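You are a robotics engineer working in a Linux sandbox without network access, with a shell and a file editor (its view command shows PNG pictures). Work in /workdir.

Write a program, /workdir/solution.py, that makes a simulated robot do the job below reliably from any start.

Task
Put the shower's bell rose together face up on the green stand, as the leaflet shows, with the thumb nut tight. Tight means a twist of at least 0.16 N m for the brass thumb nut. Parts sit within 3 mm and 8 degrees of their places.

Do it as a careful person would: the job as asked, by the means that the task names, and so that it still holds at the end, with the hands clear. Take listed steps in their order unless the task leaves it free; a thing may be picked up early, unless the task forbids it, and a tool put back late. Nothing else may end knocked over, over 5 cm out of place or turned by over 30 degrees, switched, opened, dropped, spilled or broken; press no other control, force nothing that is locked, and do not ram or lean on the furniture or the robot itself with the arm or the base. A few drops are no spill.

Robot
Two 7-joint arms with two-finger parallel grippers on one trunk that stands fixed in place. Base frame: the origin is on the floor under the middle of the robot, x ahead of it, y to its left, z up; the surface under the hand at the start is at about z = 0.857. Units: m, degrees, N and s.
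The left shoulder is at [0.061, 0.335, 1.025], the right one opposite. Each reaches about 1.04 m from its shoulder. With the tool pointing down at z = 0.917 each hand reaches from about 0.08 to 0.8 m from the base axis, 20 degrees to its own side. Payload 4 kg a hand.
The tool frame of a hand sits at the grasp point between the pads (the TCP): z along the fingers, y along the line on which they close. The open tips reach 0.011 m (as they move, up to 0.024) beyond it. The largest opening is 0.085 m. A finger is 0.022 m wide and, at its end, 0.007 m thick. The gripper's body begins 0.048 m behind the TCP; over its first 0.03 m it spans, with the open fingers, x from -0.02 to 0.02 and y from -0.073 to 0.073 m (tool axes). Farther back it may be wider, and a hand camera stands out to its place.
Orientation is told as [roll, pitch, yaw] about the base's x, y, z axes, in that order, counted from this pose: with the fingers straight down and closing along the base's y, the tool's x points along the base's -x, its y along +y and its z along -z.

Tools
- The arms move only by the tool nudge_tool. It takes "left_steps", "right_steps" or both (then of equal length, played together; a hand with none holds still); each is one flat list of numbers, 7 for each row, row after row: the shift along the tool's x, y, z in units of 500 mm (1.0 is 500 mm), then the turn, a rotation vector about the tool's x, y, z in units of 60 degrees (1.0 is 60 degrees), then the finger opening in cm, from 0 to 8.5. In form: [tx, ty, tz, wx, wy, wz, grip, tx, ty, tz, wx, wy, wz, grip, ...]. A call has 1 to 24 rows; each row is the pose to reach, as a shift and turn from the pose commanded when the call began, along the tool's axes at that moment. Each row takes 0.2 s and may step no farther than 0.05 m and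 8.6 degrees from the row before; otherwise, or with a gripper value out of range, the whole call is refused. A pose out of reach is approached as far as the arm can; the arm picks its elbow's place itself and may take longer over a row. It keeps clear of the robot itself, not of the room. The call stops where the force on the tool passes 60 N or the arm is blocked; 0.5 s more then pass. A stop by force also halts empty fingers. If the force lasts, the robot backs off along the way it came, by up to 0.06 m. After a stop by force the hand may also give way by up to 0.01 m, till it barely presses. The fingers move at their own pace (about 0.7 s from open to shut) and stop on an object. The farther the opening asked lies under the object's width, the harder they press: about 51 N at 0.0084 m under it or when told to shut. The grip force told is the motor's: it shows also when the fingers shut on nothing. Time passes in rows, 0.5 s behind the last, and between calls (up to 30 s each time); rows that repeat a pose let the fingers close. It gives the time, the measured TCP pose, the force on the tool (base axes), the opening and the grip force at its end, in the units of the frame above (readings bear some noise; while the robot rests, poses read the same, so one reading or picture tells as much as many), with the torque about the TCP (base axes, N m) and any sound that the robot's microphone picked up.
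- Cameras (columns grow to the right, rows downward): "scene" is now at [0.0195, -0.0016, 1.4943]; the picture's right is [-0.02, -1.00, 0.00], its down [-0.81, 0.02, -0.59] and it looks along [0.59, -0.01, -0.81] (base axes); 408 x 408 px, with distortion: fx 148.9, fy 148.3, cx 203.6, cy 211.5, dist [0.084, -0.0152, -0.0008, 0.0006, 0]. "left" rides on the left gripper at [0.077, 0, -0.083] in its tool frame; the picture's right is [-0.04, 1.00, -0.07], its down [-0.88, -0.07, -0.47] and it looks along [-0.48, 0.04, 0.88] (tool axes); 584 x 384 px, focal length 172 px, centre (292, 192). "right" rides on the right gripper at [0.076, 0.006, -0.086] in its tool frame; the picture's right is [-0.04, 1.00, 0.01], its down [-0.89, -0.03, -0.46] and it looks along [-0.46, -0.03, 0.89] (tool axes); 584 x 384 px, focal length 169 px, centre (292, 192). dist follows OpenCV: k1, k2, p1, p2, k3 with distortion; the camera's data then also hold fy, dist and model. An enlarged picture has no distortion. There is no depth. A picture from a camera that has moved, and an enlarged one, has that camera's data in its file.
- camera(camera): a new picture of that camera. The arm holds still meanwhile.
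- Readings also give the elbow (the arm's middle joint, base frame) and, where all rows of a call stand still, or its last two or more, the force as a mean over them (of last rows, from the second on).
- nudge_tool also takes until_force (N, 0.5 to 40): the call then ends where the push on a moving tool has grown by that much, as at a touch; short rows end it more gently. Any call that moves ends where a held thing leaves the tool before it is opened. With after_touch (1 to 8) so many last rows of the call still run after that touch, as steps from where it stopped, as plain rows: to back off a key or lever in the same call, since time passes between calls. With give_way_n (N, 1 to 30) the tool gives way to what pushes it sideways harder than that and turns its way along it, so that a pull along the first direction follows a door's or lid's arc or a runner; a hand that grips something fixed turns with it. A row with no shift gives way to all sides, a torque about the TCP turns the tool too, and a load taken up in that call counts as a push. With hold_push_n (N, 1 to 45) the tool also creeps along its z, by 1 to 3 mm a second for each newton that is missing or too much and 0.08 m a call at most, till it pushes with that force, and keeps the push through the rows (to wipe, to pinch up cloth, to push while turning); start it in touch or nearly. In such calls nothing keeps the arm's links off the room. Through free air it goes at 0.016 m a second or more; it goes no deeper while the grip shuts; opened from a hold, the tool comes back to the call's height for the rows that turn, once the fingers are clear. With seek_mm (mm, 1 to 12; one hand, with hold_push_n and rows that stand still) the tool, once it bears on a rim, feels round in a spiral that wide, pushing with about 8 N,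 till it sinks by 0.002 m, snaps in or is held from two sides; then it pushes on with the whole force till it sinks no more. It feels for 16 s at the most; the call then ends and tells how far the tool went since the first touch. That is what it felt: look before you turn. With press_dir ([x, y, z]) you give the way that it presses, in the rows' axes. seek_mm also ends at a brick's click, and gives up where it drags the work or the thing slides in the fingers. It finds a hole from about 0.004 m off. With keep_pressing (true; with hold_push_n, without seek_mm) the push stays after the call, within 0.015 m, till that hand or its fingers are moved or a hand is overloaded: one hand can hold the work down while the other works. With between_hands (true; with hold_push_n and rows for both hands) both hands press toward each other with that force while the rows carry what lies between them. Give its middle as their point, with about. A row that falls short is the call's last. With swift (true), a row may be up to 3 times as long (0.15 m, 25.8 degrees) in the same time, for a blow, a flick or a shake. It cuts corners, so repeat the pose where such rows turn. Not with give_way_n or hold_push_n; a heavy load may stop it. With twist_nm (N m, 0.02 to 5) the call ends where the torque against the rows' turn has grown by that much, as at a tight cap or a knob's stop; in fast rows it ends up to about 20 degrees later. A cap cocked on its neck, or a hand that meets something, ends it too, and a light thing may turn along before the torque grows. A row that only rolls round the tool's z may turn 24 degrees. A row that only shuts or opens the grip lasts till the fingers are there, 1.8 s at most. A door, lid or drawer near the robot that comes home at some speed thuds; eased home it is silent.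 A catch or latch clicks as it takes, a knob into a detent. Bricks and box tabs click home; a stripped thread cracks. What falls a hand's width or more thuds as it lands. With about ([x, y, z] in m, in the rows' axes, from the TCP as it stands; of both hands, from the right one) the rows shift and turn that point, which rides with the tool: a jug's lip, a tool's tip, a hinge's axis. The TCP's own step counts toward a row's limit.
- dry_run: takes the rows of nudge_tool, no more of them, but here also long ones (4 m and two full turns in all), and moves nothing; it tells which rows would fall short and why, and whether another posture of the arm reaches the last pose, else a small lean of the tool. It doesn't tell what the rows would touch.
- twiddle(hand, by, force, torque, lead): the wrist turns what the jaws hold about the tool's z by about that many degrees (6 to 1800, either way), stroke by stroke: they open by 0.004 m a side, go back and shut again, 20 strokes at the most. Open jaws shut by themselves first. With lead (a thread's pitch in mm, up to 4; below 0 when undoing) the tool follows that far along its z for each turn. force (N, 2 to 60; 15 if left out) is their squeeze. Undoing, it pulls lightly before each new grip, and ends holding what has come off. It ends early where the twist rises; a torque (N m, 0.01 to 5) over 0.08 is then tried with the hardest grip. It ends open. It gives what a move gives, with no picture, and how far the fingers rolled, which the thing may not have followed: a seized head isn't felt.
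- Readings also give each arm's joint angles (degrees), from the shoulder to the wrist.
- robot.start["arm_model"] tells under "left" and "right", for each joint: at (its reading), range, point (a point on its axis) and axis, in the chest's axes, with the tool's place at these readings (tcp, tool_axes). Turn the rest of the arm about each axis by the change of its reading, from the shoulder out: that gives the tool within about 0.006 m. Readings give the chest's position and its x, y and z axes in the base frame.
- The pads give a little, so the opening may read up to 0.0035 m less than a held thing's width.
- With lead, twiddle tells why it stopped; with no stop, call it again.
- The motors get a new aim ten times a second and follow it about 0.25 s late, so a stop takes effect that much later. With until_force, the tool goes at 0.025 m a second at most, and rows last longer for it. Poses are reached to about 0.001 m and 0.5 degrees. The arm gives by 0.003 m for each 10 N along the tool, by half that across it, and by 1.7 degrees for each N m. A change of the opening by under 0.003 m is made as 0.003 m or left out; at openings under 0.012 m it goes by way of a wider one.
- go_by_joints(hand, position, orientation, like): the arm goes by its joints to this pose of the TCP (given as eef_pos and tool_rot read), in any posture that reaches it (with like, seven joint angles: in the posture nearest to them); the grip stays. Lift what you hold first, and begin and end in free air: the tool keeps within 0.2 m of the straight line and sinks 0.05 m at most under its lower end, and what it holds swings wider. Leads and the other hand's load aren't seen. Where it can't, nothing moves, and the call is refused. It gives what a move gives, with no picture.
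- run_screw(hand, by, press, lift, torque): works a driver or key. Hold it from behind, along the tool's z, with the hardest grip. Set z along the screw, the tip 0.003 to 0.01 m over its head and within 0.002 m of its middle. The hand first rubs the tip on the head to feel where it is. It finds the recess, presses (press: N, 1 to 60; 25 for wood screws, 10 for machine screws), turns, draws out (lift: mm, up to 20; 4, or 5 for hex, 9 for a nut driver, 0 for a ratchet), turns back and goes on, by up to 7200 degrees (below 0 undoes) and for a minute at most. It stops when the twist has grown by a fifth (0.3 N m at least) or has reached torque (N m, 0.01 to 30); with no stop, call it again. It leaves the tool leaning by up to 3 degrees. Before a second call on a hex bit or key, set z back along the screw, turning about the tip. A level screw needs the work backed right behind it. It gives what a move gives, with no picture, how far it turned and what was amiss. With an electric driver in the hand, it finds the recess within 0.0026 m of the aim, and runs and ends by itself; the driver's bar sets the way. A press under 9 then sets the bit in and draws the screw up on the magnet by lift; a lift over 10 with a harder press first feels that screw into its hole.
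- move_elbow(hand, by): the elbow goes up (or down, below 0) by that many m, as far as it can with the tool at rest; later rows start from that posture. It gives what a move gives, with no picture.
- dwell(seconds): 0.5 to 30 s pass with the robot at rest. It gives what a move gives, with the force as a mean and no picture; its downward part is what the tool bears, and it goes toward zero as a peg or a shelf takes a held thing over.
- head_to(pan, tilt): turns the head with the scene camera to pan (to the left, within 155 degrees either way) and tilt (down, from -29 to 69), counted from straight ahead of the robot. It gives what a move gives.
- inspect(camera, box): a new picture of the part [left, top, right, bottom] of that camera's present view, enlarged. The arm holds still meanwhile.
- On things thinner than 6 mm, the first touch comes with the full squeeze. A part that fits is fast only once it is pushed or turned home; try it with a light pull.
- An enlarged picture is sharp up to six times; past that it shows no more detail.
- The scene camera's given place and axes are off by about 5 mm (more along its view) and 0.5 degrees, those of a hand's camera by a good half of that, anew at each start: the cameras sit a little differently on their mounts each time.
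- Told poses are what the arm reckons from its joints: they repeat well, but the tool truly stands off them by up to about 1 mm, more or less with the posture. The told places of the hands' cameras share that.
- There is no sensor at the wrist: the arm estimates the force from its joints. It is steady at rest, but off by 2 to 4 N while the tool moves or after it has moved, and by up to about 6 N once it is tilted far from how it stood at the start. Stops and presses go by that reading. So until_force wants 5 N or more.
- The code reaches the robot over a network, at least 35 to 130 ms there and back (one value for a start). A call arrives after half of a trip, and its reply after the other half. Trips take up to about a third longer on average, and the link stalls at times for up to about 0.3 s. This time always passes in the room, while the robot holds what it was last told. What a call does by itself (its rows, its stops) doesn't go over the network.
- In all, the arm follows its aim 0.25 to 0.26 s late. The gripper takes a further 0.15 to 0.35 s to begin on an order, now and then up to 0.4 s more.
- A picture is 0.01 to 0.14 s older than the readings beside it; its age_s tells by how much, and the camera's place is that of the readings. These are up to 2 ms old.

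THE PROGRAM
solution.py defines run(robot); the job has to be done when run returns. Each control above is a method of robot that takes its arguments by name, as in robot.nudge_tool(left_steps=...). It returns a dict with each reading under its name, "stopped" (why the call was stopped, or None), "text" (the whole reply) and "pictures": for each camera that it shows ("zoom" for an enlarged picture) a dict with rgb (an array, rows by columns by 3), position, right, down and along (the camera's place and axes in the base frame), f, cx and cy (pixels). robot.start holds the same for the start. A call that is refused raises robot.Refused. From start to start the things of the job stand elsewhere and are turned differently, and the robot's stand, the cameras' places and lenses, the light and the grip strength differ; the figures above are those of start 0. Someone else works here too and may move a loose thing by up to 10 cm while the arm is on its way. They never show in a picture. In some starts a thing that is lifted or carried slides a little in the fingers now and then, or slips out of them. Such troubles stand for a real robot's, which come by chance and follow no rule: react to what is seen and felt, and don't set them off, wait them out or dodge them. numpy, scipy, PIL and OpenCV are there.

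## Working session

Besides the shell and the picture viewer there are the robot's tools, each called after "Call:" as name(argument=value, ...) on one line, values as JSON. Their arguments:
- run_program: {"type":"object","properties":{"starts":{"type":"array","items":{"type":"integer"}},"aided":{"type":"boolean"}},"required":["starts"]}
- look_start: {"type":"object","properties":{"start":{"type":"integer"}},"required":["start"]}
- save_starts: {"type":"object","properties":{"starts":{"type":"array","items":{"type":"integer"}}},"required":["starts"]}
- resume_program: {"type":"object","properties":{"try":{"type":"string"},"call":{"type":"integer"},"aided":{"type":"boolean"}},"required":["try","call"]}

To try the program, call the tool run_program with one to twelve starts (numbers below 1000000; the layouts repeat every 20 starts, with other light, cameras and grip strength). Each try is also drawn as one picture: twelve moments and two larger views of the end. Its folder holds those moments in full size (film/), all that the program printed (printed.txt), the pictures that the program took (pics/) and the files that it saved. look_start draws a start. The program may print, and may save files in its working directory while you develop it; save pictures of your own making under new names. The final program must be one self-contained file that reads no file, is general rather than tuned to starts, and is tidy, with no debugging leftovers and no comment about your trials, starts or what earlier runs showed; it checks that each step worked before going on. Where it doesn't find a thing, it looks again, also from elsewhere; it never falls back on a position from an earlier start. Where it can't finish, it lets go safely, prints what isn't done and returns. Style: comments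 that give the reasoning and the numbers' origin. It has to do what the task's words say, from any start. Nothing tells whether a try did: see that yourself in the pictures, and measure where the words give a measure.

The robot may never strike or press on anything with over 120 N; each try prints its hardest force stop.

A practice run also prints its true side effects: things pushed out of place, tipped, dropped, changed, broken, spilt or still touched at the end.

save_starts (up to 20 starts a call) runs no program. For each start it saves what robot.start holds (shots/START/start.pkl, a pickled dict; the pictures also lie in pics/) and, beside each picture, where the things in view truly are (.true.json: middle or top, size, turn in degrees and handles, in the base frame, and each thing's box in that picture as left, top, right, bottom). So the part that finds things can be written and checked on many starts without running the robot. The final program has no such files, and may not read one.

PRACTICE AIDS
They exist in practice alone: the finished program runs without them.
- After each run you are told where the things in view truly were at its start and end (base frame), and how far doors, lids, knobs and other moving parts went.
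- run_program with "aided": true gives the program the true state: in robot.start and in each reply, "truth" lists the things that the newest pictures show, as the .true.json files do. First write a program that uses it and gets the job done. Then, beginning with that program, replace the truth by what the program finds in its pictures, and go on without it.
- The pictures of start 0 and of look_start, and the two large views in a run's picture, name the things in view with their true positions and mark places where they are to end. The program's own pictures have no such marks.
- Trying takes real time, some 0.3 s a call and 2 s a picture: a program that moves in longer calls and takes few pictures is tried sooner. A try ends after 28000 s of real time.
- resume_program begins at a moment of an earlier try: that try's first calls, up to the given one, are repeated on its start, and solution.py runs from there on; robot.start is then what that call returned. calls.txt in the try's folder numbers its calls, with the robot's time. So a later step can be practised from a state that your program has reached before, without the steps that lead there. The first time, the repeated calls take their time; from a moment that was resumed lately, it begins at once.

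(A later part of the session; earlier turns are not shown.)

Call:
run_program(starts=[41,53,54,55,56,57,58,59], aided=true)

```text
start 41: the program ran to its end; ended at 698 s after 357 calls; force stops 0; side effects: none; picture: runs/032_start41/film.png
truly, at the start (base frame, m): green holding stand middle [0.351, -0.135, 0.881], turned -10.0 degrees; chrome bell middle [0.369, 0.007, 0.911], turned -112.0 degrees; green flow limiter middle [0.291, 0.008, 0.876], turned -58.0 degrees; yellow grit screen middle [0.262, 0.118, 0.876], turned -128.0 degrees; white spreader disc middle [0.277, 0.171, 0.879], turned -169.0 degrees; black rubber gasket middle [0.344, 0.2, 0.875], turned -174.0 degrees; grey nozzle plate middle [0.338, 0.089, 0.876], turned 51.0 degrees; brass thumb nut middle [0.262, 0.074, 0.879], turned -16.0 degrees; mini shower gel bottle flip top middle [0.511, -0.161, 0.94], turned to -0.0 degrees (shut 0.0, open 150.0); mini shower gel bottle flip top middle [0.514, -0.21, 0.94], turned to -0.0 degrees (shut 0.0, open 150.0); mini shower gel bottle flip top middle [0.521, -0.259, 0.94], turned to -0.0 degrees (shut 0.0, open 150.0); mini shower gel bottle middle [0.512, -0.161, 0.9], turned -84.0 degrees; mini shower gel bottle middle [0.515, -0.21, 0.9], turned -84.0 degrees; mini shower gel bottle middle [0.522, -0.259, 0.9], turned -84.0 degrees; empty bulb box middle [0.554, 0.302, 0.943], turned -93.0 degrees; comb middle [0.488, 0.17, 0.868], turned 100.0 degrees
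truly, at the end (base frame, m): 
truly, parts that move: mini shower gel bottle flip top turns from 0 (shut) to 150 (open) degrees: -0 at the start, -0 to -0 on the way, -0 at the end; mini shower gel bottle flip top turns from 0 (shut) to 150 (open) degrees: -0 at the start, -0 to -0 on the way, -0 at the end; mini shower gel bottle flip top turns from 0 (shut) to 150 (open) degrees: -0 at the start, -0 to -0 on the way, -0 at the end; left top bench drawer slides from 0 (shut) to 400 (open) mm: 0 at the start, 0 to 0 on the way, 0 at the end; mini shower gel bottle flip top turns from 0 (shut) to 150 (open) degrees: -0 at the start, -0 to -0 on the way, -0 at the end
 242.8 #173 The spreader disc: it lies badly in the fingers.
 696.0 #356 Done.

start 53: the program ran to its end; ended at 412 s after 320 calls; force stops 0; side effects: none; picture: runs/032_start53/film.png
truly, at the start (base frame, m): green holding stand middle [0.438, -0.231, 0.885], turned -174.0 degrees; chrome bell middle [0.488, -0.072, 0.915], turned -122.0 degrees; green flow limiter middle [0.382, -0.084, 0.88], turned 106.0 degrees; yellow grit screen middle [0.402, 0.072, 0.879], turned 152.0 degrees; white spreader disc middle [0.425, 0.116, 0.882], turned 17.0 degrees; black rubber gasket middle [0.494, 0.095, 0.878], turned 111.0 degrees; grey nozzle plate middle [0.488, 0.013, 0.879], turned 52.0 degrees; brass thumb nut middle [0.393, -0.018, 0.882], turned -130.0 degrees; blue parts board middle [0.461, 0.023, 0.875], turned -98.0 degrees; comb middle [0.619, 0.064, 0.872], turned 94.0 degrees; mini shower gel bottle flip top middle [0.605, -0.268, 0.943], turned to -0.0 degrees (shut 0.0, open 150.0); mini shower gel bottle flip top middle [0.602, -0.317, 0.943], turned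 to -0.0 degrees (shut 0.0, open 150.0); empty bulb box middle [0.7, 0.187, 0.947], turned -99.0 degrees; nail brush middle [0.624, -0.085, 0.884], turned 60.0 degrees; mini shower gel bottle flip top middle [0.604, -0.366, 0.943], turned to -0.0 degrees (shut 0.0, open 150.0); mini shower gel bottle middle [0.605, -0.268, 0.903], turned -90.0 degrees
truly, at the end (base frame, m): green holding stand middle [0.439, -0.231, 0.885], turned -174.0 degrees; chrome bell middle [0.443, -0.24, 0.933], turned -116.0 degrees; green flow limiter middle [0.443, -0.239, 0.926], turned 41.0 degrees; yellow grit screen middle [0.444, -0.242, 0.935], turned -174.0 degrees; white spreader disc middle [0.446, -0.245, 0.946], turned -33.0 degrees; black rubber gasket middle [0.446, -0.246, 0.951], turned 116.0 degrees; grey nozzle plate middle [0.488, 0.013, 0.879], turned 52.0 degrees; brass thumb nut middle [0.393, -0.018, 0.882], turned -130.0 degrees; mini shower gel bottle flip top middle [0.605, -0.268, 0.943], turned to -0.0 degrees (shut 0.0, open 150.0); mini shower gel bottle flip top middle [0.602, -0.317, 0.943], turned to -0.0 degrees (shut 0.0, open 150.0); mini shower gel bottle flip top middle [0.604, -0.366, 0.943], turned to -0.0 degrees (shut 0.0, open 150.0); mini shower gel bottle middle [0.605, -0.268, 0.903], turned -90.0 degrees; mini shower gel bottle middle [0.603, -0.317, 0.903], turned -90.0 degrees; mini shower gel bottle middle [0.605, -0.366, 0.903], turned -90.0 degrees; empty soap pack middle [0.635, -0.194, 0.89], turned -70.0 degrees; bell rose leaflet middle [0.449, -0.594, 1.001], turned -94.0 degrees
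truly, parts that move: mini shower gel bottle flip top turns from 0 (shut) to 150 (open) degrees: -0 at the start, -0 to -0 on the way, -0 at the end; mini shower gel bottle flip top turns from 0 (shut) to 150 (open) degrees: -0 at the start, -0 to -0 on the way, -0 at the end; mini shower gel bottle flip top turns from 0 (shut) to 150 (open) degrees: -0 at the start, -0 to -0 on the way, -0 at the end; left top bench drawer slides from 0 (shut) to 400 (open) mm: 0 at the start, 0 to 0 on the way, 0 at the end; mini shower gel bottle flip top turns from 0 (shut) to 150 (open) degrees: -0 at the start, -0 to -0 on the way, -0 at the end
 181.4 #136 The grit screen: it is no longer where it was.
 408.9 #320 Stopped: I cannot find the gasket lying right side up. Not done: mounting the gasket, mounting the nozzle plate, mounting the thumb nut, tightening

start 54: the program ran to its end; ended at 611 s after 294 calls; force stops 0; side effects: none; picture: runs/032_start54/film.png
truly, at the start (base frame, m): green holding stand middle [0.398, -0.261, 0.879], turned -167.0 degrees; chrome bell middle [0.447, -0.044, 0.909], turned -17.0 degrees; green flow limiter middle [0.338, -0.044, 0.874], turned -120.0 degrees; yellow grit screen middle [0.331, 0.073, 0.874], turned 90.0 degrees; white spreader disc middle [0.371, 0.166, 0.877], turned 98.0 degrees; black rubber gasket middle [0.422, 0.055, 0.873], turned -121.0 degrees; grey nozzle plate middle [0.451, 0.139, 0.874], turned 119.0 degrees; brass thumb nut middle [0.371, 0.016, 0.877], turned -54.0 degrees; blue parts board middle [0.405, 0.045, 0.869], turned -89.0 degrees; comb middle [0.565, 0.08, 0.866], turned 106.0 degrees; empty bulb box middle [0.666, 0.176, 0.941], turned -98.0 degrees; mini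 shower gel bottle flip top middle [0.577, -0.28, 0.938], turned to -0.0 degrees (shut 0.0, open 150.0); nail brush middle [0.575, -0.109, 0.878], turned 86.0 degrees; mini shower gel bottle flip top middle [0.576, -0.329, 0.938], turned to -0.0 degrees (shut 0.0, open 150.0); mini shower gel bottle middle [0.578, -0.28, 0.898], turned -89.0 degrees; mini shower gel bottle flip top middle [0.578, -0.379, 0.938], turned to -0.0 degrees (shut 0.0, open 150.0)
truly, at the end (base frame, m): green holding stand middle [0.398, -0.261, 0.879], turned -168.0 degrees; chrome bell middle [0.398, -0.262, 0.924], turned -47.0 degrees; green flow limiter middle [0.398, -0.261, 0.916], turned -33.0 degrees; yellow grit screen middle [0.399, -0.262, 0.926], turned 180.0 degrees; white spreader disc middle [0.399, -0.261, 0.938], turned 99.0 degrees; black rubber gasket middle [0.399, -0.262, 0.943], turned -121.0 degrees; grey nozzle plate middle [0.399, -0.263, 0.951], turned 174.0 degrees; brass thumb nut middle [0.398, -0.262, 0.963], turned -103.0 degrees; mini shower gel bottle flip top middle [0.576, -0.329, 0.938], turned to -0.0 degrees (shut 0.0, open 150.0); mini shower gel bottle flip top middle [0.577, -0.28, 0.938], turned to -0.0 degrees (shut 0.0, open 150.0); mini shower gel bottle flip top middle [0.578, -0.379, 0.938], turned to -0.0 degrees (shut 0.0, open 150.0); mini shower gel bottle middle [0.577, -0.329, 0.898], turned -89.0 degrees; mini shower gel bottle middle [0.578, -0.28, 0.898], turned -89.0 degrees; mini shower gel bottle middle [0.579, -0.379, 0.898], turned -89.0 degrees; empty soap pack middle [0.607, -0.206, 0.885], turned -69.0 degrees; boxed guest soap middle [0.578, -0.454, 0.871], turned -92.0 degrees
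truly, parts that move: mini shower gel bottle flip top turns from 0 (shut) to 150 (open) degrees: -0 at the start, -0 to -0 on the way, -0 at the end; mini shower gel bottle flip top turns from 0 (shut) to 150 (open) degrees: -0 at the start, -0 to -0 on the way, -0 at the end; mini shower gel bottle flip top turns from 0 (shut) to 150 (open) degrees: -0 at the start, -0 to -0 on the way, -0 at the end; mini shower gel bottle flip top turns from 0 (shut) to 150 (open) degrees: -0 at the start, -0 to -0 on the way, -0 at the end; left top bench drawer slides from 0 (shut) to 400 (open) mm: 0 at the start, 0 to 0 on the way, 0 at the end
 609.5 #293 Done.

start 55: the program ran to its end; ended at 619 s after 335 calls; force stops 0; side effects: none; picture: runs/032_start55/film.png
truly, at the start (base frame, m): green holding stand middle [0.343, -0.211, 0.879], turned 165.0 degrees; chrome bell middle [0.353, -0.066, 0.909], turned -85.0 degrees; green flow limiter middle [0.27, -0.077, 0.874], turned 134.0 degrees; yellow grit screen middle [0.282, 0.062, 0.873], turned 0.0 degrees; white spreader disc middle [0.291, 0.154, 0.876], turned -98.0 degrees; black rubber gasket middle [0.379, 0.123, 0.872], turned 157.0 degrees; grey nozzle plate middle [0.343, 0.029, 0.873], turned -36.0 degrees; brass thumb nut middle [0.28, 0.015, 0.877], turned -128.0 degrees; mini shower gel bottle flip top middle [0.454, -0.283, 0.937], turned to -0.0 degrees (shut 0.0, open 150.0); mini shower gel bottle flip top middle [0.446, -0.331, 0.937], turned to -0.0 degrees (shut 0.0, open 150.0); mini shower gel bottle middle [0.455, -0.283, 0.897], turned -96.0 degrees; mini shower gel bottle flip top middle [0.442, -0.381, 0.937], turned to -0.0 degrees (shut 0.0, open 150.0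); mini shower gel bottle middle [0.447, -0.331, 0.897], turned -96.0 degrees; empty soap pack middle [0.492, -0.213, 0.884], turned -76.0 degrees; mini shower gel bottle middle [0.443, -0.381, 0.897], turned -96.0 degrees; nail brush middle [0.473, -0.112, 0.878], turned 79.0 degrees
truly, at the end (base frame, m): green holding stand middle [0.343, -0.211, 0.879], turned 165.0 degrees; chrome bell middle [0.343, -0.211, 0.923], turned -77.0 degrees; green flow limiter middle [0.342, -0.211, 0.916], turned 143.0 degrees; yellow grit screen middle [0.342, -0.211, 0.925], turned -1.0 degrees; white spreader disc middle [0.342, -0.211, 0.937], turned -92.0 degrees; black rubber gasket middle [0.343, -0.211, 0.942], turned 158.0 degrees; grey nozzle plate middle [0.343, -0.212, 0.95], turned -28.0 degrees; brass thumb nut middle [0.343, -0.211, 0.962], turned -178.0 degrees; mini shower gel bottle flip top middle [0.454, -0.283, 0.937], turned to -0.0 degrees (shut 0.0, open 150.0); mini shower gel bottle flip top middle [0.446, -0.331, 0.937], turned to -0.0 degrees (shut 0.0, open 150.0); mini shower gel bottle middle [0.455, -0.283, 0.897], turned -96.0 degrees; mini shower gel bottle flip top middle [0.442, -0.381, 0.937], turned to -0.0 degrees (shut 0.0, open 150.0); mini shower gel bottle middle [0.447, -0.331, 0.897], turned -96.0 degrees; mini shower gel bottle middle [0.443, -0.381, 0.897], turned -96.0 degrees; empty soap pack middle [0.492, -0.213, 0.884], turned -76.0 degrees; nail brush middle [0.473, -0.112, 0.878], turned 79.0 degrees
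truly, parts that move: mini shower gel bottle flip top turns from 0 (shut) to 150 (open) degrees: -0 at the start, -0 to -0 on the way, -0 at the end; mini shower gel bottle flip top turns from 0 (shut) to 150 (open) degrees: -0 at the start, -0 to -0 on the way, -0 at the end; mini shower gel bottle flip top turns from 0 (shut) to 150 (open) degrees: -0 at the start, -0 to -0 on the way, -0 at the end; mini shower gel bottle flip top turns from 0 (shut) to 150 (open) degrees: -0 at the start, -0 to -0 on the way, -0 at the end; left top bench drawer slides from 0 (shut) to 400 (open) mm: 0 at the start, 0 to 0 on the way, 0 at the end
 616.9 #334 Done.

start 56: the program ran to its end; ended at 585 s after 299 calls; force stops 0; side effects: none; picture: runs/032_start56/film.png
truly, at the start (base frame, m): green holding stand middle [0.369, -0.239, 0.871], turned 171.0 degrees; chrome bell middle [0.449, -0.096, 0.901], turned 21.0 degrees; green flow limiter middle [0.37, -0.09, 0.866], turned 1.0 degrees; yellow grit screen middle [0.382, 0.05, 0.865], turned 36.0 degrees; white spreader disc middle [0.378, 0.114, 0.868], turned -95.0 degrees; black rubber gasket middle [0.478, 0.093, 0.864], turned -26.0 degrees; grey nozzle plate middle [0.476, 0.0, 0.865], turned 100.0 degrees; brass thumb nut middle [0.349, -0.014, 0.869], turned 147.0 degrees; blue parts board middle [0.423, -0.001, 0.861], turned -99.0 degrees; mini shower gel bottle flip top middle [0.544, -0.31, 0.929], turned to -0.0 degrees (shut 0.0, open 150.0); mini shower gel bottle flip top middle [0.537, -0.359, 0.929], turned to -0.0 degrees (shut 0.0, open 150.0); comb middle [0.589, 0.018, 0.858], turned 89.0 degrees; mini shower gel bottle flip top middle [0.534, -0.408, 0.929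], turned to -0.0 degrees (shut 0.0, open 150.0); mini shower gel bottle middle [0.545, -0.31, 0.889], turned -95.0 degrees; empty bulb box middle [0.682, 0.134, 0.933], turned -104.0 degrees; mini shower gel bottle middle [0.538, -0.359, 0.889], turned -95.0 degrees
truly, at the end (base frame, m): green holding stand middle [0.369, -0.239, 0.871], turned 170.0 degrees; chrome bell middle [0.369, -0.238, 0.915], turned -10.0 degrees; green flow limiter middle [0.369, -0.238, 0.908], turned 1.0 degrees; yellow grit screen middle [0.369, -0.238, 0.917], turned 58.0 degrees; white spreader disc middle [0.368, -0.238, 0.929], turned -175.0 degrees; black rubber gasket middle [0.369, -0.238, 0.934], turned -25.0 degrees; grey nozzle plate middle [0.368, -0.239, 0.942], turned 44.0 degrees; brass thumb nut middle [0.369, -0.238, 0.954], turned 17.0 degrees; mini shower gel bottle flip top middle [0.544, -0.31, 0.929], turned to -0.0 degrees (shut 0.0, open 150.0); mini shower gel bottle flip top middle [0.537, -0.359, 0.929], turned to -0.0 degrees (shut 0.0, open 150.0); mini shower gel bottle flip top middle [0.534, -0.408, 0.929], turned to -0.0 degrees (shut 0.0, open 150.0); mini shower gel bottle middle [0.545, -0.31, 0.889], turned -95.0 degrees; mini shower gel bottle middle [0.538, -0.359, 0.889], turned -95.0 degrees; mini shower gel bottle middle [0.535, -0.409, 0.889], turned -95.0 degrees; empty soap pack middle [0.581, -0.24, 0.876], turned -75.0 degrees; nail brush middle [0.56, -0.139, 0.87], turned 80.0 degrees
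truly, parts that move: mini shower gel bottle flip top turns from 0 (shut) to 150 (open) degrees: -0 at the start, -0 to -0 on the way, -0 at the end; mini shower gel bottle flip top turns from 0 (shut) to 150 (open) degrees: -0 at the start, -0 to -0 on the way, -0 at the end; mini shower gel bottle flip top turns from 0 (shut) to 150 (open) degrees: -0 at the start, -0 to -0 on the way, -0 at the end; mini shower gel bottle flip top turns from 0 (shut) to 150 (open) degrees: -0 at the start, -0 to -0 on the way, -0 at the end; left top bench drawer slides from 0 (shut) to 400 (open) mm: 0 at the start, 0 to 0 on the way, 0 at the end
 582.9 #298 Done.

start 57: the program ran to its end; ended at 618 s after 332 calls; force stops 0; side effects: none; picture: runs/032_start57/film.png
truly, at the start (base frame, m): green holding stand middle [0.4, -0.185, 0.883], turned -158.0 degrees; chrome bell middle [0.372, -0.037, 0.913], turned -92.0 degrees; green flow limiter middle [0.291, -0.044, 0.878], turned -104.0 degrees; yellow grit screen middle [0.289, 0.081, 0.877], turned 56.0 degrees; white spreader disc middle [0.302, 0.151, 0.88], turned 139.0 degrees; black rubber gasket middle [0.377, 0.149, 0.876], turned 130.0 degrees; grey nozzle plate middle [0.368, 0.037, 0.877], turned 29.0 degrees; brass thumb nut middle [0.288, 0.009, 0.881], turned -120.0 degrees; mini shower gel bottle flip top middle [0.497, -0.249, 0.941], turned to -0.0 degrees (shut 0.0, open 150.0); mini shower gel bottle flip top middle [0.494, -0.298, 0.941], turned to -0.0 degrees (shut 0.0, open 150.0); mini shower gel bottle flip top middle [0.495, -0.348, 0.941], turned to -0.0 degrees (shut 0.0, open 150.0); blue parts board middle [0.331, 0.052, 0.873], turned -89.0 degrees;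 mini shower gel bottle middle [0.498, -0.249, 0.901], turned -91.0 degrees; mini shower gel bottle middle [0.495, -0.298, 0.901], turned -91.0 degrees; mini shower gel bottle middle [0.496, -0.348, 0.901], turned -91.0 degrees; comb middle [0.536, 0.099, 0.87], turned 108.0 degrees
truly, at the end (base frame, m): green holding stand middle [0.4, -0.184, 0.883], turned -158.0 degrees; chrome bell middle [0.4, -0.184, 0.927], turned -100.0 degrees; green flow limiter middle [0.399, -0.184, 0.92], turned -101.0 degrees; yellow grit screen middle [0.4, -0.184, 0.929], turned 62.0 degrees; white spreader disc middle [0.4, -0.184, 0.941], turned 140.0 degrees; black rubber gasket middle [0.4, -0.184, 0.946], turned 133.0 degrees; grey nozzle plate middle [0.4, -0.185, 0.954], turned 27.0 degrees; brass thumb nut middle [0.4, -0.184, 0.966], turned -169.0 degrees; mini shower gel bottle flip top middle [0.497, -0.249, 0.941], turned to -0.0 degrees (shut 0.0, open 150.0); mini shower gel bottle flip top middle [0.494, -0.298, 0.941], turned to -0.0 degrees (shut 0.0, open 150.0); mini shower gel bottle middle [0.498, -0.249, 0.901], turned -91.0 degrees; mini shower gel bottle flip top middle [0.495, -0.348, 0.941], turned to -0.0 degrees (shut 0.0, open 150.0); mini shower gel bottle middle [0.495, -0.298, 0.901], turned -91.0 degrees; mini shower gel bottle middle [0.496, -0.348, 0.901], turned -91.0 degrees; empty soap pack middle [0.529, -0.176, 0.888], turned -71.0 degrees; nail brush middle [0.5, -0.078, 0.882], turned 84.0 degrees
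truly, parts that move: mini shower gel bottle flip top turns from 0 (shut) to 150 (open) degrees: -0 at the start, -0 to -0 on the way, -0 at the end; mini shower gel bottle flip top turns from 0 (shut) to 150 (open) degrees: -0 at the start, -0 to -0 on the way, -0 at the end; mini shower gel bottle flip top turns from 0 (shut) to 150 (open) degrees: -0 at the start, -0 to -0 on the way, -0 at the end; left top bench drawer slides from 0 (shut) to 400 (open) mm: 0 at the start, 0 to 0 on the way, 0 at the end; mini shower gel bottle flip top turns from 0 (shut) to 150 (open) degrees: -0 at the start, -0 to -0 on the way, -0 at the end; left second bench drawer slides from 0 (shut) to 400 (open) mm: 0 at the start, 0 to 0 on the way, 0 at the end
 616.1 #331 Done.

start 58: the program ran to its end; ended at 350 s after 276 calls; force stops 0; side effects: none; picture: runs/032_start58/film.png
truly, at the start (base frame, m): green holding stand middle [0.463, -0.169, 0.878], turned 3.0 degrees; chrome bell middle [0.47, 0.0, 0.908], turned 6.0 degrees; green flow limiter middle [0.36, -0.017, 0.873], turned -7.0 degrees; yellow grit screen middle [0.368, 0.1, 0.873], turned 5.0 degrees; white spreader disc middle [0.4, 0.19, 0.876], turned -44.0 degrees; black rubber gasket middle [0.462, 0.099, 0.872], turned -91.0 degrees; grey nozzle plate middle [0.479, 0.188, 0.873], turned 12.0 degrees; brass thumb nut middle [0.388, 0.031, 0.876], turned 152.0 degrees; blue parts board middle [0.429, 0.089, 0.868], turned -89.0 degrees; empty bulb box middle [0.68, 0.243, 0.94], turned -96.0 degrees; comb middle [0.671, 0.111, 0.865], turned 111.0 degrees; nail brush middle [0.601, -0.045, 0.877], turned 88.0 degrees; mini shower gel bottle flip top middle [0.611, -0.216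, 0.937], turned to -0.0 degrees (shut 0.0, open 150.0); mini shower gel bottle flip top middle [0.612, -0.265, 0.937], turned to -0.0 degrees (shut 0.0, open 150.0); mini shower gel bottle flip top middle [0.616, -0.315, 0.937], turned to -0.0 degrees (shut 0.0, open 150.0); mini shower gel bottle middle [0.612, -0.216, 0.897], turned -87.0 degrees
truly, at the end (base frame, m): green holding stand middle [0.463, -0.169, 0.878], turned 3.0 degrees; chrome bell middle [0.463, -0.168, 0.922], turned 2.0 degrees; green flow limiter middle [0.464, -0.169, 0.915], turned 93.0 degrees; yellow grit screen middle [0.463, -0.169, 0.925], turned 85.0 degrees; white spreader disc middle [0.463, -0.168, 0.937], turned -43.0 degrees; black rubber gasket middle [0.462, -0.168, 0.942], turned -91.0 degrees; grey nozzle plate middle [0.464, -0.073, 0.873], turned 60.0 degrees; brass thumb nut middle [0.388, 0.031, 0.876], turned 152.0 degrees; nail brush middle [0.601, -0.045, 0.877], turned 88.0 degrees; mini shower gel bottle flip top middle [0.611, -0.216, 0.937], turned to -0.0 degrees (shut 0.0, open 150.0); blue parts board middle [0.429, 0.089, 0.868], turned -89.0 degrees; mini shower gel bottle middle [0.612, -0.216, 0.897], turned -87.0 degrees; empty soap pack middle [0.637, -0.141, 0.884], turned -67.0 degrees; mini shower gel bottle flip top middle [0.612, -0.265, 0.937], turned to -0.0 degrees (shut 0.0, open 150.0); mini shower gel bottle middle [0.612, -0.265, 0.897], turned -87.0 degrees; mini shower gel bottle flip top middle [0.616, -0.315, 0.937], turned to -0.0 degrees (shut 0.0, open 150.0)
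truly, parts that move: mini shower gel bottle flip top turns from 0 (shut) to 150 (open) degrees: -0 at the start, -0 to -0 on the way, -0 at the end; mini shower gel bottle flip top turns from 0 (shut) to 150 (open) degrees: -0 at the start, -0 to -0 on the way, -0 at the end; mini shower gel bottle flip top turns from 0 (shut) to 150 (open) degrees: -0 at the start, -0 to -0 on the way, -0 at the end; left top bench drawer slides from 0 (shut) to 400 (open) mm: 0 at the start, 0 to 0 on the way, 0 at the end; mini shower gel bottle flip top turns from 0 (shut) to 150 (open) degrees: -0 at the start, -0 to -0 on the way, -0 at the end
ozzle plate: it is no longer where it was.
 315.4 #246 The nozzle plate: it is no longer where it was.
 323.2 #253 The nozzle plate: it is no longer where it was.
 331.1 #260 The nozzle plate: it is no longer where it was.
 338.9 #267 The nozzle plate: it is no longer where it was.
 346.8 #274 The nozzle plate: it is no longer where it was.
 348.4 #275 Stopped: the nozzle plate is not in its place after eight tries. Not done: mounting the nozzle plate, mounting the thumb nut, tightening the nut.

start 59: the program ran to its end; ended at 655 s after 360 calls; force stops 0; side effects: none; picture: runs/032_start59/film.png
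truly, at the start (base frame, m): green holding stand middle [0.333, -0.138, 0.873], turned -2.0 degrees; chrome bell middle [0.367, 0.02, 0.903], turned -1.0 degrees; green flow limiter middle [0.293, -0.009, 0.868], turned -93.0 degrees; yellow grit screen middle [0.278, 0.13, 0.867], turned 31.0 degrees; white spreader disc middle [0.282, 0.183, 0.87], turned -149.0 degrees; black rubber gasket middle [0.375, 0.099, 0.866], turned -87.0 degrees; grey nozzle plate middle [0.365, 0.186, 0.867], turned 50.0 degrees; brass thumb nut middle [0.279, 0.085, 0.87], turned -149.0 degrees; mini shower gel bottle flip top middle [0.472, -0.214, 0.931], turned to -0.0 degrees (shut 0.0, open 150.0); mini shower gel bottle flip top middle [0.468, -0.263, 0.931], turned to -0.0 degrees (shut 0.0, open 150.0); mini shower gel bottle flip top middle [0.468, -0.313, 0.931], turned to -0.0 degrees (shut 0.0, open 150.0); mini shower gel bottle middle [0.472, -0.214, 0.891], turned -92.0 degrees; mini shower gel bottle middle [0.469, -0.263, 0.891], turned -92.0 degrees; empty soap pack middle [0.504, -0.142, 0.878], turned -72.0 degrees; mini shower gel bottle middle [0.469, -0.313, 0.891], turned -92.0 degrees; nail brush middle [0.476, -0.043, 0.872], turned 83.0 degrees
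truly, at the end (base frame, m): green holding stand middle [0.333, -0.138, 0.873], turned -2.0 degrees; chrome bell middle [0.333, -0.138, 0.917], turned -4.0 degrees; green flow limiter middle [0.333, -0.138, 0.91], turned -88.0 degrees; yellow grit screen middle [0.333, -0.138, 0.919], turned 29.0 degrees; white spreader disc middle [0.333, -0.138, 0.931], turned -151.0 degrees; black rubber gasket middle [0.333, -0.138, 0.936], turned -90.0 degrees; grey nozzle plate middle [0.333, -0.138, 0.944], turned 49.0 degrees; brass thumb nut middle [0.333, -0.138, 0.956], turned 166.0 degrees; mini shower gel bottle flip top middle [0.472, -0.214, 0.931], turned to -0.0 degrees (shut 0.0, open 150.0); mini shower gel bottle flip top middle [0.468, -0.263, 0.931], turned to -0.0 degrees (shut 0.0, open 150.0); mini shower gel bottle middle [0.472, -0.214, 0.891], turned -92.0 degrees; mini shower gel bottle flip top middle [0.468, -0.313, 0.931], turned to -0.0 degrees (shut 0.0, open 150.0); mini shower gel bottle middle [0.469, -0.263, 0.891], turned -92.0 degrees; mini shower gel bottle middle [0.469, -0.313, 0.891], turned -92.0 degrees; empty soap pack middle [0.504, -0.142, 0.878], turned -72.0 degrees; nail brush middle [0.476, -0.043, 0.872], turned 83.0 degrees
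truly, parts that move: mini shower gel bottle flip top turns from 0 (shut) to 150 (open) degrees: -0 at the start, -0 to -0 on the way, -0 at the end; mini shower gel bottle flip top turns from 0 (shut) to 150 (open) degrees: -0 at the start, -0 to -0 on the way, -0 at the end; mini shower gel bottle flip top turns from 0 (shut) to 150 (open) degrees: -0 at the start, -0 to -0 on the way, -0 at the end; left top bench drawer slides from 0 (shut) to 400 (open) mm: 0 at the start, 0 to 0 on the way, 0 at the end; mini shower gel bottle flip top turns from 0 (shut) to 150 (open) degrees: -0 at the start, -0 to -0 on the way, -0 at the end
 312.0 #238 The nozzle plate: it is no longer where it was.
 652.8 #359 Done.
```

```bash
cd /workdir; echo == 53; awk '/thread_on gasket/{f=1} f' runs/032_start53/log.txt | grep -v ">> \|search" | cut -c1-180 | head -22; echo == 58; awk '/<< seated_tilt gasket/{f=1} f' runs/032_start58/log.txt | grep -v ">> " | cut -c1-180 | head -26; echo == 41;  awk '/<< seated_tilt grit/{f=1} f' runs/032_start41/log.txt | grep -v ">> " | cut -c1-180 | head -22; grep -h "seated gasket" runs/032*/log.txt
```

```text
== 53
 284.5 #216 << thread_on gasket True gap 6.5  foot 59.7
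 288.3 #219       rec v58 gasket None TRUE [440, -231] z[943, 956] yaw110 tilt5
 288.3 #219 << put gasket None gap 11.9  
 292.5 #224       rec v59 gasket None TRUE [440, -231] z[943, 956] yaw110 tilt5
 292.5 #224       rec v60 gasket Pose([ 440.2 -231.1  946.1] ax[0. 0.] q0.53) TRUE [440, -231] z[943, 956] yaw110 tilt5
 292.5 #224 seated gasket [1.8 0.  1. ] [-4.4  0.5] 0.73
 292.5 #224 << seated_tilt gasket 4.388 gap 84.8  
 314.4 #239 << centre_gasket  None gap 72.9  
 320.3 #244       rec v61 gasket None TRUE [445, -248] z[939, 963] yaw115 tilt18
 320.3 #244       rec v62 gasket None TRUE [445, -248] z[939, 963] yaw115 tilt18
 320.3 #244 << seated_tilt gasket None gap 84.8  
 342.2 #257 << centre_gasket  None gap 73.2  
 347.0 #262       rec v63 gasket None TRUE [447, -246] z[940, 963] yaw114 tilt18
 347.0 #262       rec v64 gasket None TRUE [447, -246] z[940, 963] yaw114 tilt18
 347.0 #262 << seated_tilt gasket None gap 85.3  
 365.6 #273 << centre_gasket  None gap 73.2  
 370.8 #278       rec v65 gasket None TRUE [446, -246] z[940, 963] yaw116 tilt18
 370.8 #278       rec v66 gasket None TRUE [446, -246] z[940, 963] yaw116 tilt18
 370.8 #278 << seated_tilt gasket None gap 85.3  
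 372.6 #280       rec v67 gasket None TRUE [446, -246] z[940, 963] yaw116 tilt18
 372.6 #280       rec v67 gasket None TRUE [446, -246] z[940, 963] yaw116 tilt18
 374.1 #283       rec v69 gasket None TRUE [446, -246] z[940, 963] yaw116 tilt18
== 58
 271.3 #211 << seated_tilt gasket 0.639 gap 84.8  
 274.4 #213       search v55 nozzle plate r 15 [(0.93, '[478.6 188.  869.2]'), (0.42, '[480.1 191.7 869.2]')]
 274.4 #213       rec v55 plate Pose([478.7 188.2 869.8] ax[0. 0.] q1.00) TRUE [479, 188] z[868, 877] yaw12 tilt0
 274.4 #213 << find nozzle plate [478.7 188.2 869.8] gap 84.8  
 274.4 #214 << choose_grasp nozzle plate [-145,[ 0. -0.  0.]] gap 84.8  
 280.8 #217       search v57 nozzle plate r 5 [(0.81, '[478.7 188.2 869.8]'), (0.67, '[478.7 186.7 869.8]')]
 280.8 #217       rec v57 plate Pose([478.6 188.  869.8] ax[-0.2 -0. ] q0.98) TRUE [479, 188] z[868, 877] yaw12 tilt0
 288.6 #223       search v58 nozzle plate r 10 [(0.85, '[479.1 187.2 893.9]'), (0.49, '[477.7 185.  893.9]')]
 288.6 #223       rec v58 plate Pose([479.1 187.1 894. ] ax[-0.3 -0.2] q0.94) TRUE [479, 187] z[892, 901] yaw12 tilt0
 288.6 #223 << measure_held nozzle plate True gap 58.0 Pose([-0.8 -0.1 22.2] ax[0.1 0.3] q0.92) 
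 288.6 #223 << pick nozzle plate None gap 58.0  
 292.1 #225 !! nudge_tool  ['heard: thud', 'stopped in row 1 (right hand): the held thing left the tool; the commanded pose is now the measured one'] [0.4666, -0.0751, 1.0066]
 292.1 #225 The nozzle plate: it slipped out of the fingers.
 293.5 #226 << let_go nozzle plate None gap 0.0  
 294.6 #228       search v59 nozzle plate r 15 [(0.76, '[463.8 -74.3 869.2]'), (0.38, '[465.3 -70.6 869.2]')]
 294.6 #228       rec v59 plate Pose([463.5 -74.4 867.8] ax[0. 0.] q0.53) TRUE [464, -73] z[860, 886] yaw60 tilt13
 294.6 #228 << find nozzle plate [463.5 -74.4 867.8] gap 85.2  
 294.6 #229 << choose_grasp nozzle plate [-90,[0. 0. 0.]] gap 85.2  
 299.7 #232       search v61 nozzle plate r 5 [(0.68, '[463.5 -74.4 867.8]'), (0.62, '[463.5 -72.9 867.8]')]
 299.7 #232       rec v61 plate None TRUE [464, -73] z[860, 886] yaw60 tilt13
 299.7 #232 The nozzle plate: it is no longer where it was.
 301.3 #233 << let_go nozzle plate None gap 67.2  
 302.5 #235       search v62 nozzle plate r 15 [(0.78, '[463.5 -74.4 867.8]'), (0.38, '[464.9 -70.7 867.8]')]
 302.5 #235       rec v62 plate Pose([463.7 -74.6 867.5] ax[0. 0.] q0.48) TRUE [464, -73] z[860, 886] yaw60 tilt13
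 302.5 #235 << find nozzle plate [463.7 -74.6 867.5] gap 85.2  
 302.5 #236 << choose_grasp nozzle plate [-90,[0. 0. 0.]] gap 85.2  
== 41
 226.5 #161 << seated_tilt grit screen 0.849 gap 85.3  
 229.6 #163       search v47 spreader disc r 15 [(0.87, '[276.  170.6 871.5]'), (0.12, '[265.6 160.1 871.5]')]
 229.6 #163       rec v47 disc Pose([276.1 170.8 871.9] ax[0. 0.] q1.00) TRUE [277, 171] z[871, 886] yaw-169 tilt0
 229.6 #163 << find spreader disc [276.1 170.8 871.9] gap 85.3  
 229.6 #164 << choose_grasp spreader disc [-90,[0. 0. 0.]] gap 85.3  
 234.8 #167       search v49 spreader disc r 5 [(0.85, '[276.6 171.3 871.9]'), (0.57, '[275.5 172.4 871.9]')]
 234.8 #167       rec v49 disc Pose([276.6 171.1 871.5] ax[ 0.1 -0.2] q1.00) TRUE [277, 171] z[871, 886] yaw-169 tilt0
 242.8 #173       search v50 spreader disc r 10 [(0.5, '[277.  170.9 896.3]'), (0.17, '[280.9 179.7 896.3]')]
 242.8 #173       rec v50 disc None TRUE [277, 171] z[896, 911] yaw-169 tilt0
 242.8 #173 The spreader disc: it lies badly in the fingers.
 254.0 #179 << let_go spreader disc None gap 49.5  
 255.2 #181       search v51 spreader disc r 15 [(0.88, '[277.1 171.1 871.5]'), (0.12, '[266.1 160.6 871.5]')]
 255.2 #181       rec v51 disc Pose([277.1 170.8 871.8] ax[0. 0.] q1.00) TRUE [277, 171] z[871, 886] yaw-169 tilt0
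 255.2 #181 << find spreader disc [277.1 170.8 871.8] gap 85.3  
 255.2 #182 << choose_grasp spreader disc [-115,[ 0. -0.  0.]] gap 85.3  
 261.0 #185       search v53 spreader disc r 5 [(0.81, '[277.1 171.4 871.8]'), (0.52, '[278.2 172.5 871.8]')]
 261.0 #185       rec v53 disc Pose([277.1 171.2 871.7] ax[-0.1 -0.1] q1.00) TRUE [277, 171] z[871, 886] yaw-169 tilt0
 272.4 #194       search v54 spreader disc r 10 [(0.64, '[277.7 170.9 897.3]'), (0.24, '[279.3 168.7 897.3]')]
 272.4 #194       rec v54 disc Pose([277.4 170.4 896.7] ax[-0.1 -0.1] q0.92) TRUE [277, 171] z[897, 912] yaw-169 tilt0
 272.4 #194 << measure_held spreader disc False gap 43.2 Pose([-0.9 -0.  24.5] ax[ 0.1 -0. ] q0.92) 
 272.4 #194 << pick spreader disc None gap 43.2  
 277.0 #197       search v55 grit screen r 12 [(0.63, '[ 295.1 -168.9  924. ]'), (0.18, '[ 293.9 -179.   924. ]')]
 328.6 #238 seated gasket [-0.9  0.4 -0.3] [-0.1 -0.3] 0.68
 292.5 #224 seated gasket [1.8 0.  1. ] [-4.4  0.5] 0.73
 247.9 #180 seated gasket [-0.1  0.4 -0.4] [ 0.1 -0.2] 0.88
 273.1 #210 seated gasket [ 0.3 -0.4 -0.8] [0.5 0.3] 0.84
 236.5 #176 seated gasket [-0.6 -0.  -0.8] [-0.1  0. ] 0.83
 264.6 #205 seated gasket [-0.8 -0.2  1. ] [3.1 1. ] 0.87
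 288.2 #221 seated gasket [ 0.5  0.1 -0.3] [-0.1 -0. ] 0.84
 271.3 #211 seated gasket [-0.8  0.1 -1.3] [0.4 0.5] 0.75
 277.3 #215 seated gasket [-1.7 -0.2  0.8] [4.6 0.5] 0.87
 302.7 #232 seated gasket [-0.3 -0.1 -0.4] [-0.1  0.2] 0.9
```

```bash
cd /workdir && wc -l src/* && cat build.sh && cat src/a_geom.py src/b_parts.py
```

```text
   68 src/a_geom.py
   48 src/b_parts.py
  250 src/c_vision.py
  148 src/d_hand.py
  491 src/e_job.py
   20 src/h1.py
   17 src/h2.py
   29 src/h3.py
   85 src/old_geom.py
   59 src/x_fit.py
   54 src/x_hand.py
   37 src/x_res.py
    9 src/x_torque.py
   76 src/z_dev.py
 1391 total
#!/bin/bash
cd /workdir; cat src/a_geom.py src/b_parts.py src/c_vision.py src/d_hand.py src/e_job.py > solution.py
[ "$1" = final ] || cat src/z_dev.py $1 >> solution.py
python3 -m py_compile solution.py
from collections import namedtuple

import cv2
import numpy as np
from scipy.ndimage import gaussian_filter1d
from scipy.optimize import least_squares
from scipy.spatial.transform import Rotation

MM = 0.001
UP = np.array([0.0, 0.0, 1.0])
UPRIGHT = np.zeros(3)


class Mishap(Exception):
    """A step went wrong and is worth trying again."""


class WorkMoved(Mishap):
    """The stand, with that thing on top, is not where it was."""

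    def __init__(self, text, top):
        super().__init__(text)
        self.top = top


class GiveUp(Exception):
    """The job cannot be finished; the text says why."""


# ---------------------------------------------------------------- geometry

def turn(vector):
    return Rotation.from_rotvec(vector).as_matrix()


def attitude(yaw, lean=UPRIGHT):
    """The tool's axes (columns): fingers straight down, turned by yaw, then tipped by lean."""
    return turn(lean) @ turn(UP * np.radians(yaw)) @ np.diag([-1.0, 1.0, -1.0])


def unit(v):
    return v / np.linalg.norm(v, axis=-1, keepdims=True)


def heading(degrees):
    a = np.radians(degrees)
    return np.stack([np.cos(a), np.sin(a), 0 * a], -1)


def swing(start, end):
    """The rotation vector of the shortest turn from one direction to another."""
    normal = np.cross(start, end)
    size = np.linalg.norm(normal)
    return normal * np.arctan2(size, start @ end) / max(size, 1e-9)


def angle_between(a, b):
    return float(np.degrees(np.linalg.norm(swing(a, b))))


def apart(a, b):
    """Distance in plan."""
    return float(np.hypot(*(a - b)[:2]))


def ramp(x, low, high):
    return np.clip((x - low) / (high - low), 0, 1)


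# ---------------------------------------------------------------- the things

# Colours are judged by ratios of the channels, which survive changes of exposure; the ramps are
# wide because the colour cast varies. Each gives 0 (not that colour) to 1.
def green(r, g, b):
    return ramp(g / np.maximum(r, b), 1.0, 1.25)


def yellow(r, g, b):
    return ramp(r / b, 1.15, 1.7)


def neutral(r, g, b):
    return 1 - ramp(np.maximum(r / b, b / r), 1.3, 1.8)


def white(r, g, b):
    return neutral(r, g, b) * ramp(np.minimum(r, b), 80, 140)


def black(r, g, b):
    return neutral(r, g, b) * (1 - ramp(g, 80, 130))


# Every thing is known by its circular edges. Sizes are in mm, measured in enlarged pictures;
# heights count from the thing's foot.
#   sign: +1 brighter outside the edge, -1 brighter inside, 0 either (polished metal)
#   side: +1 only the half nearer the camera is sharp, -1 only the farther half, 0 all of it
Ring = namedtuple("Ring", "radius height sign side weight", defaults=(0, 1))
Band = namedtuple("Band", "inner outer height colour")
#   width: across the outside; seat: height of the foot over the bell's foot when assembled
Thing = namedtuple("Thing", "name width height rings band seat", defaults=(0,))

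STAND = Thing("stand", 90, 0, [Ring(13, 0, 1), Ring(21, 0, -1)], Band(30, 42, -12, green), 11.5)
BELL = Thing("bell", 58.8, 60, [Ring(29.4, 60, 0, -1), Ring(27.6, 60, 0), Ring(24.2, 56, 1)],
             Band(8, 22, 56, yellow))
LIMITER = Thing("flow limiter", 22, 10.2, [Ring(3.45, 10.2, 1), Ring(6.2, 10.2, -1), Ring(8.4, 10.2, 1)],
                Band(8.8, 10.4, 10.2, green), 28)
SCREEN = Thing("grit screen", 30, 9.4,
               [Ring(3.45, 9.4, 1), Ring(5.97, 9.4, -1), Ring(13.2, 9.4, 1), Ring(15, 9.4, -1)],
               Band(13.5, 14.7, 9.4, yellow), 38)
DISC = Thing("spreader disc", 44, 9, [Ring(3.45, 15.1, 1), Ring(22, 9, -1)], Band(9, 13, 9, white), 47)
GASKET = Thing("gasket", 54, 7, [Ring(22.6, 7, -1, 1), Ring(27, 7, 1, -1), Ring(22.6, 7, 1, -1, 0.5), Ring(27, 7, -1, 1, 0.5)],
               Band(23.3, 26.3, 7, black), 56)
PLATE = Thing("nozzle plate", 58.8, 9.3, [Ring(8.8, 9.3, 0), Ring(26.8, 9.3, 0)], Band(11, 25, 9.3, neutral), 63)
NUT = Thing("thumb nut", 24, 15.6, [Ring(10.56, 15.6, 0)], Band(0, 9, 15.6, yellow), 72)
PARTS = (BELL, LIMITER, SCREEN, DISC, GASKET, PLATE, NUT)       # in the leaflet's order
```

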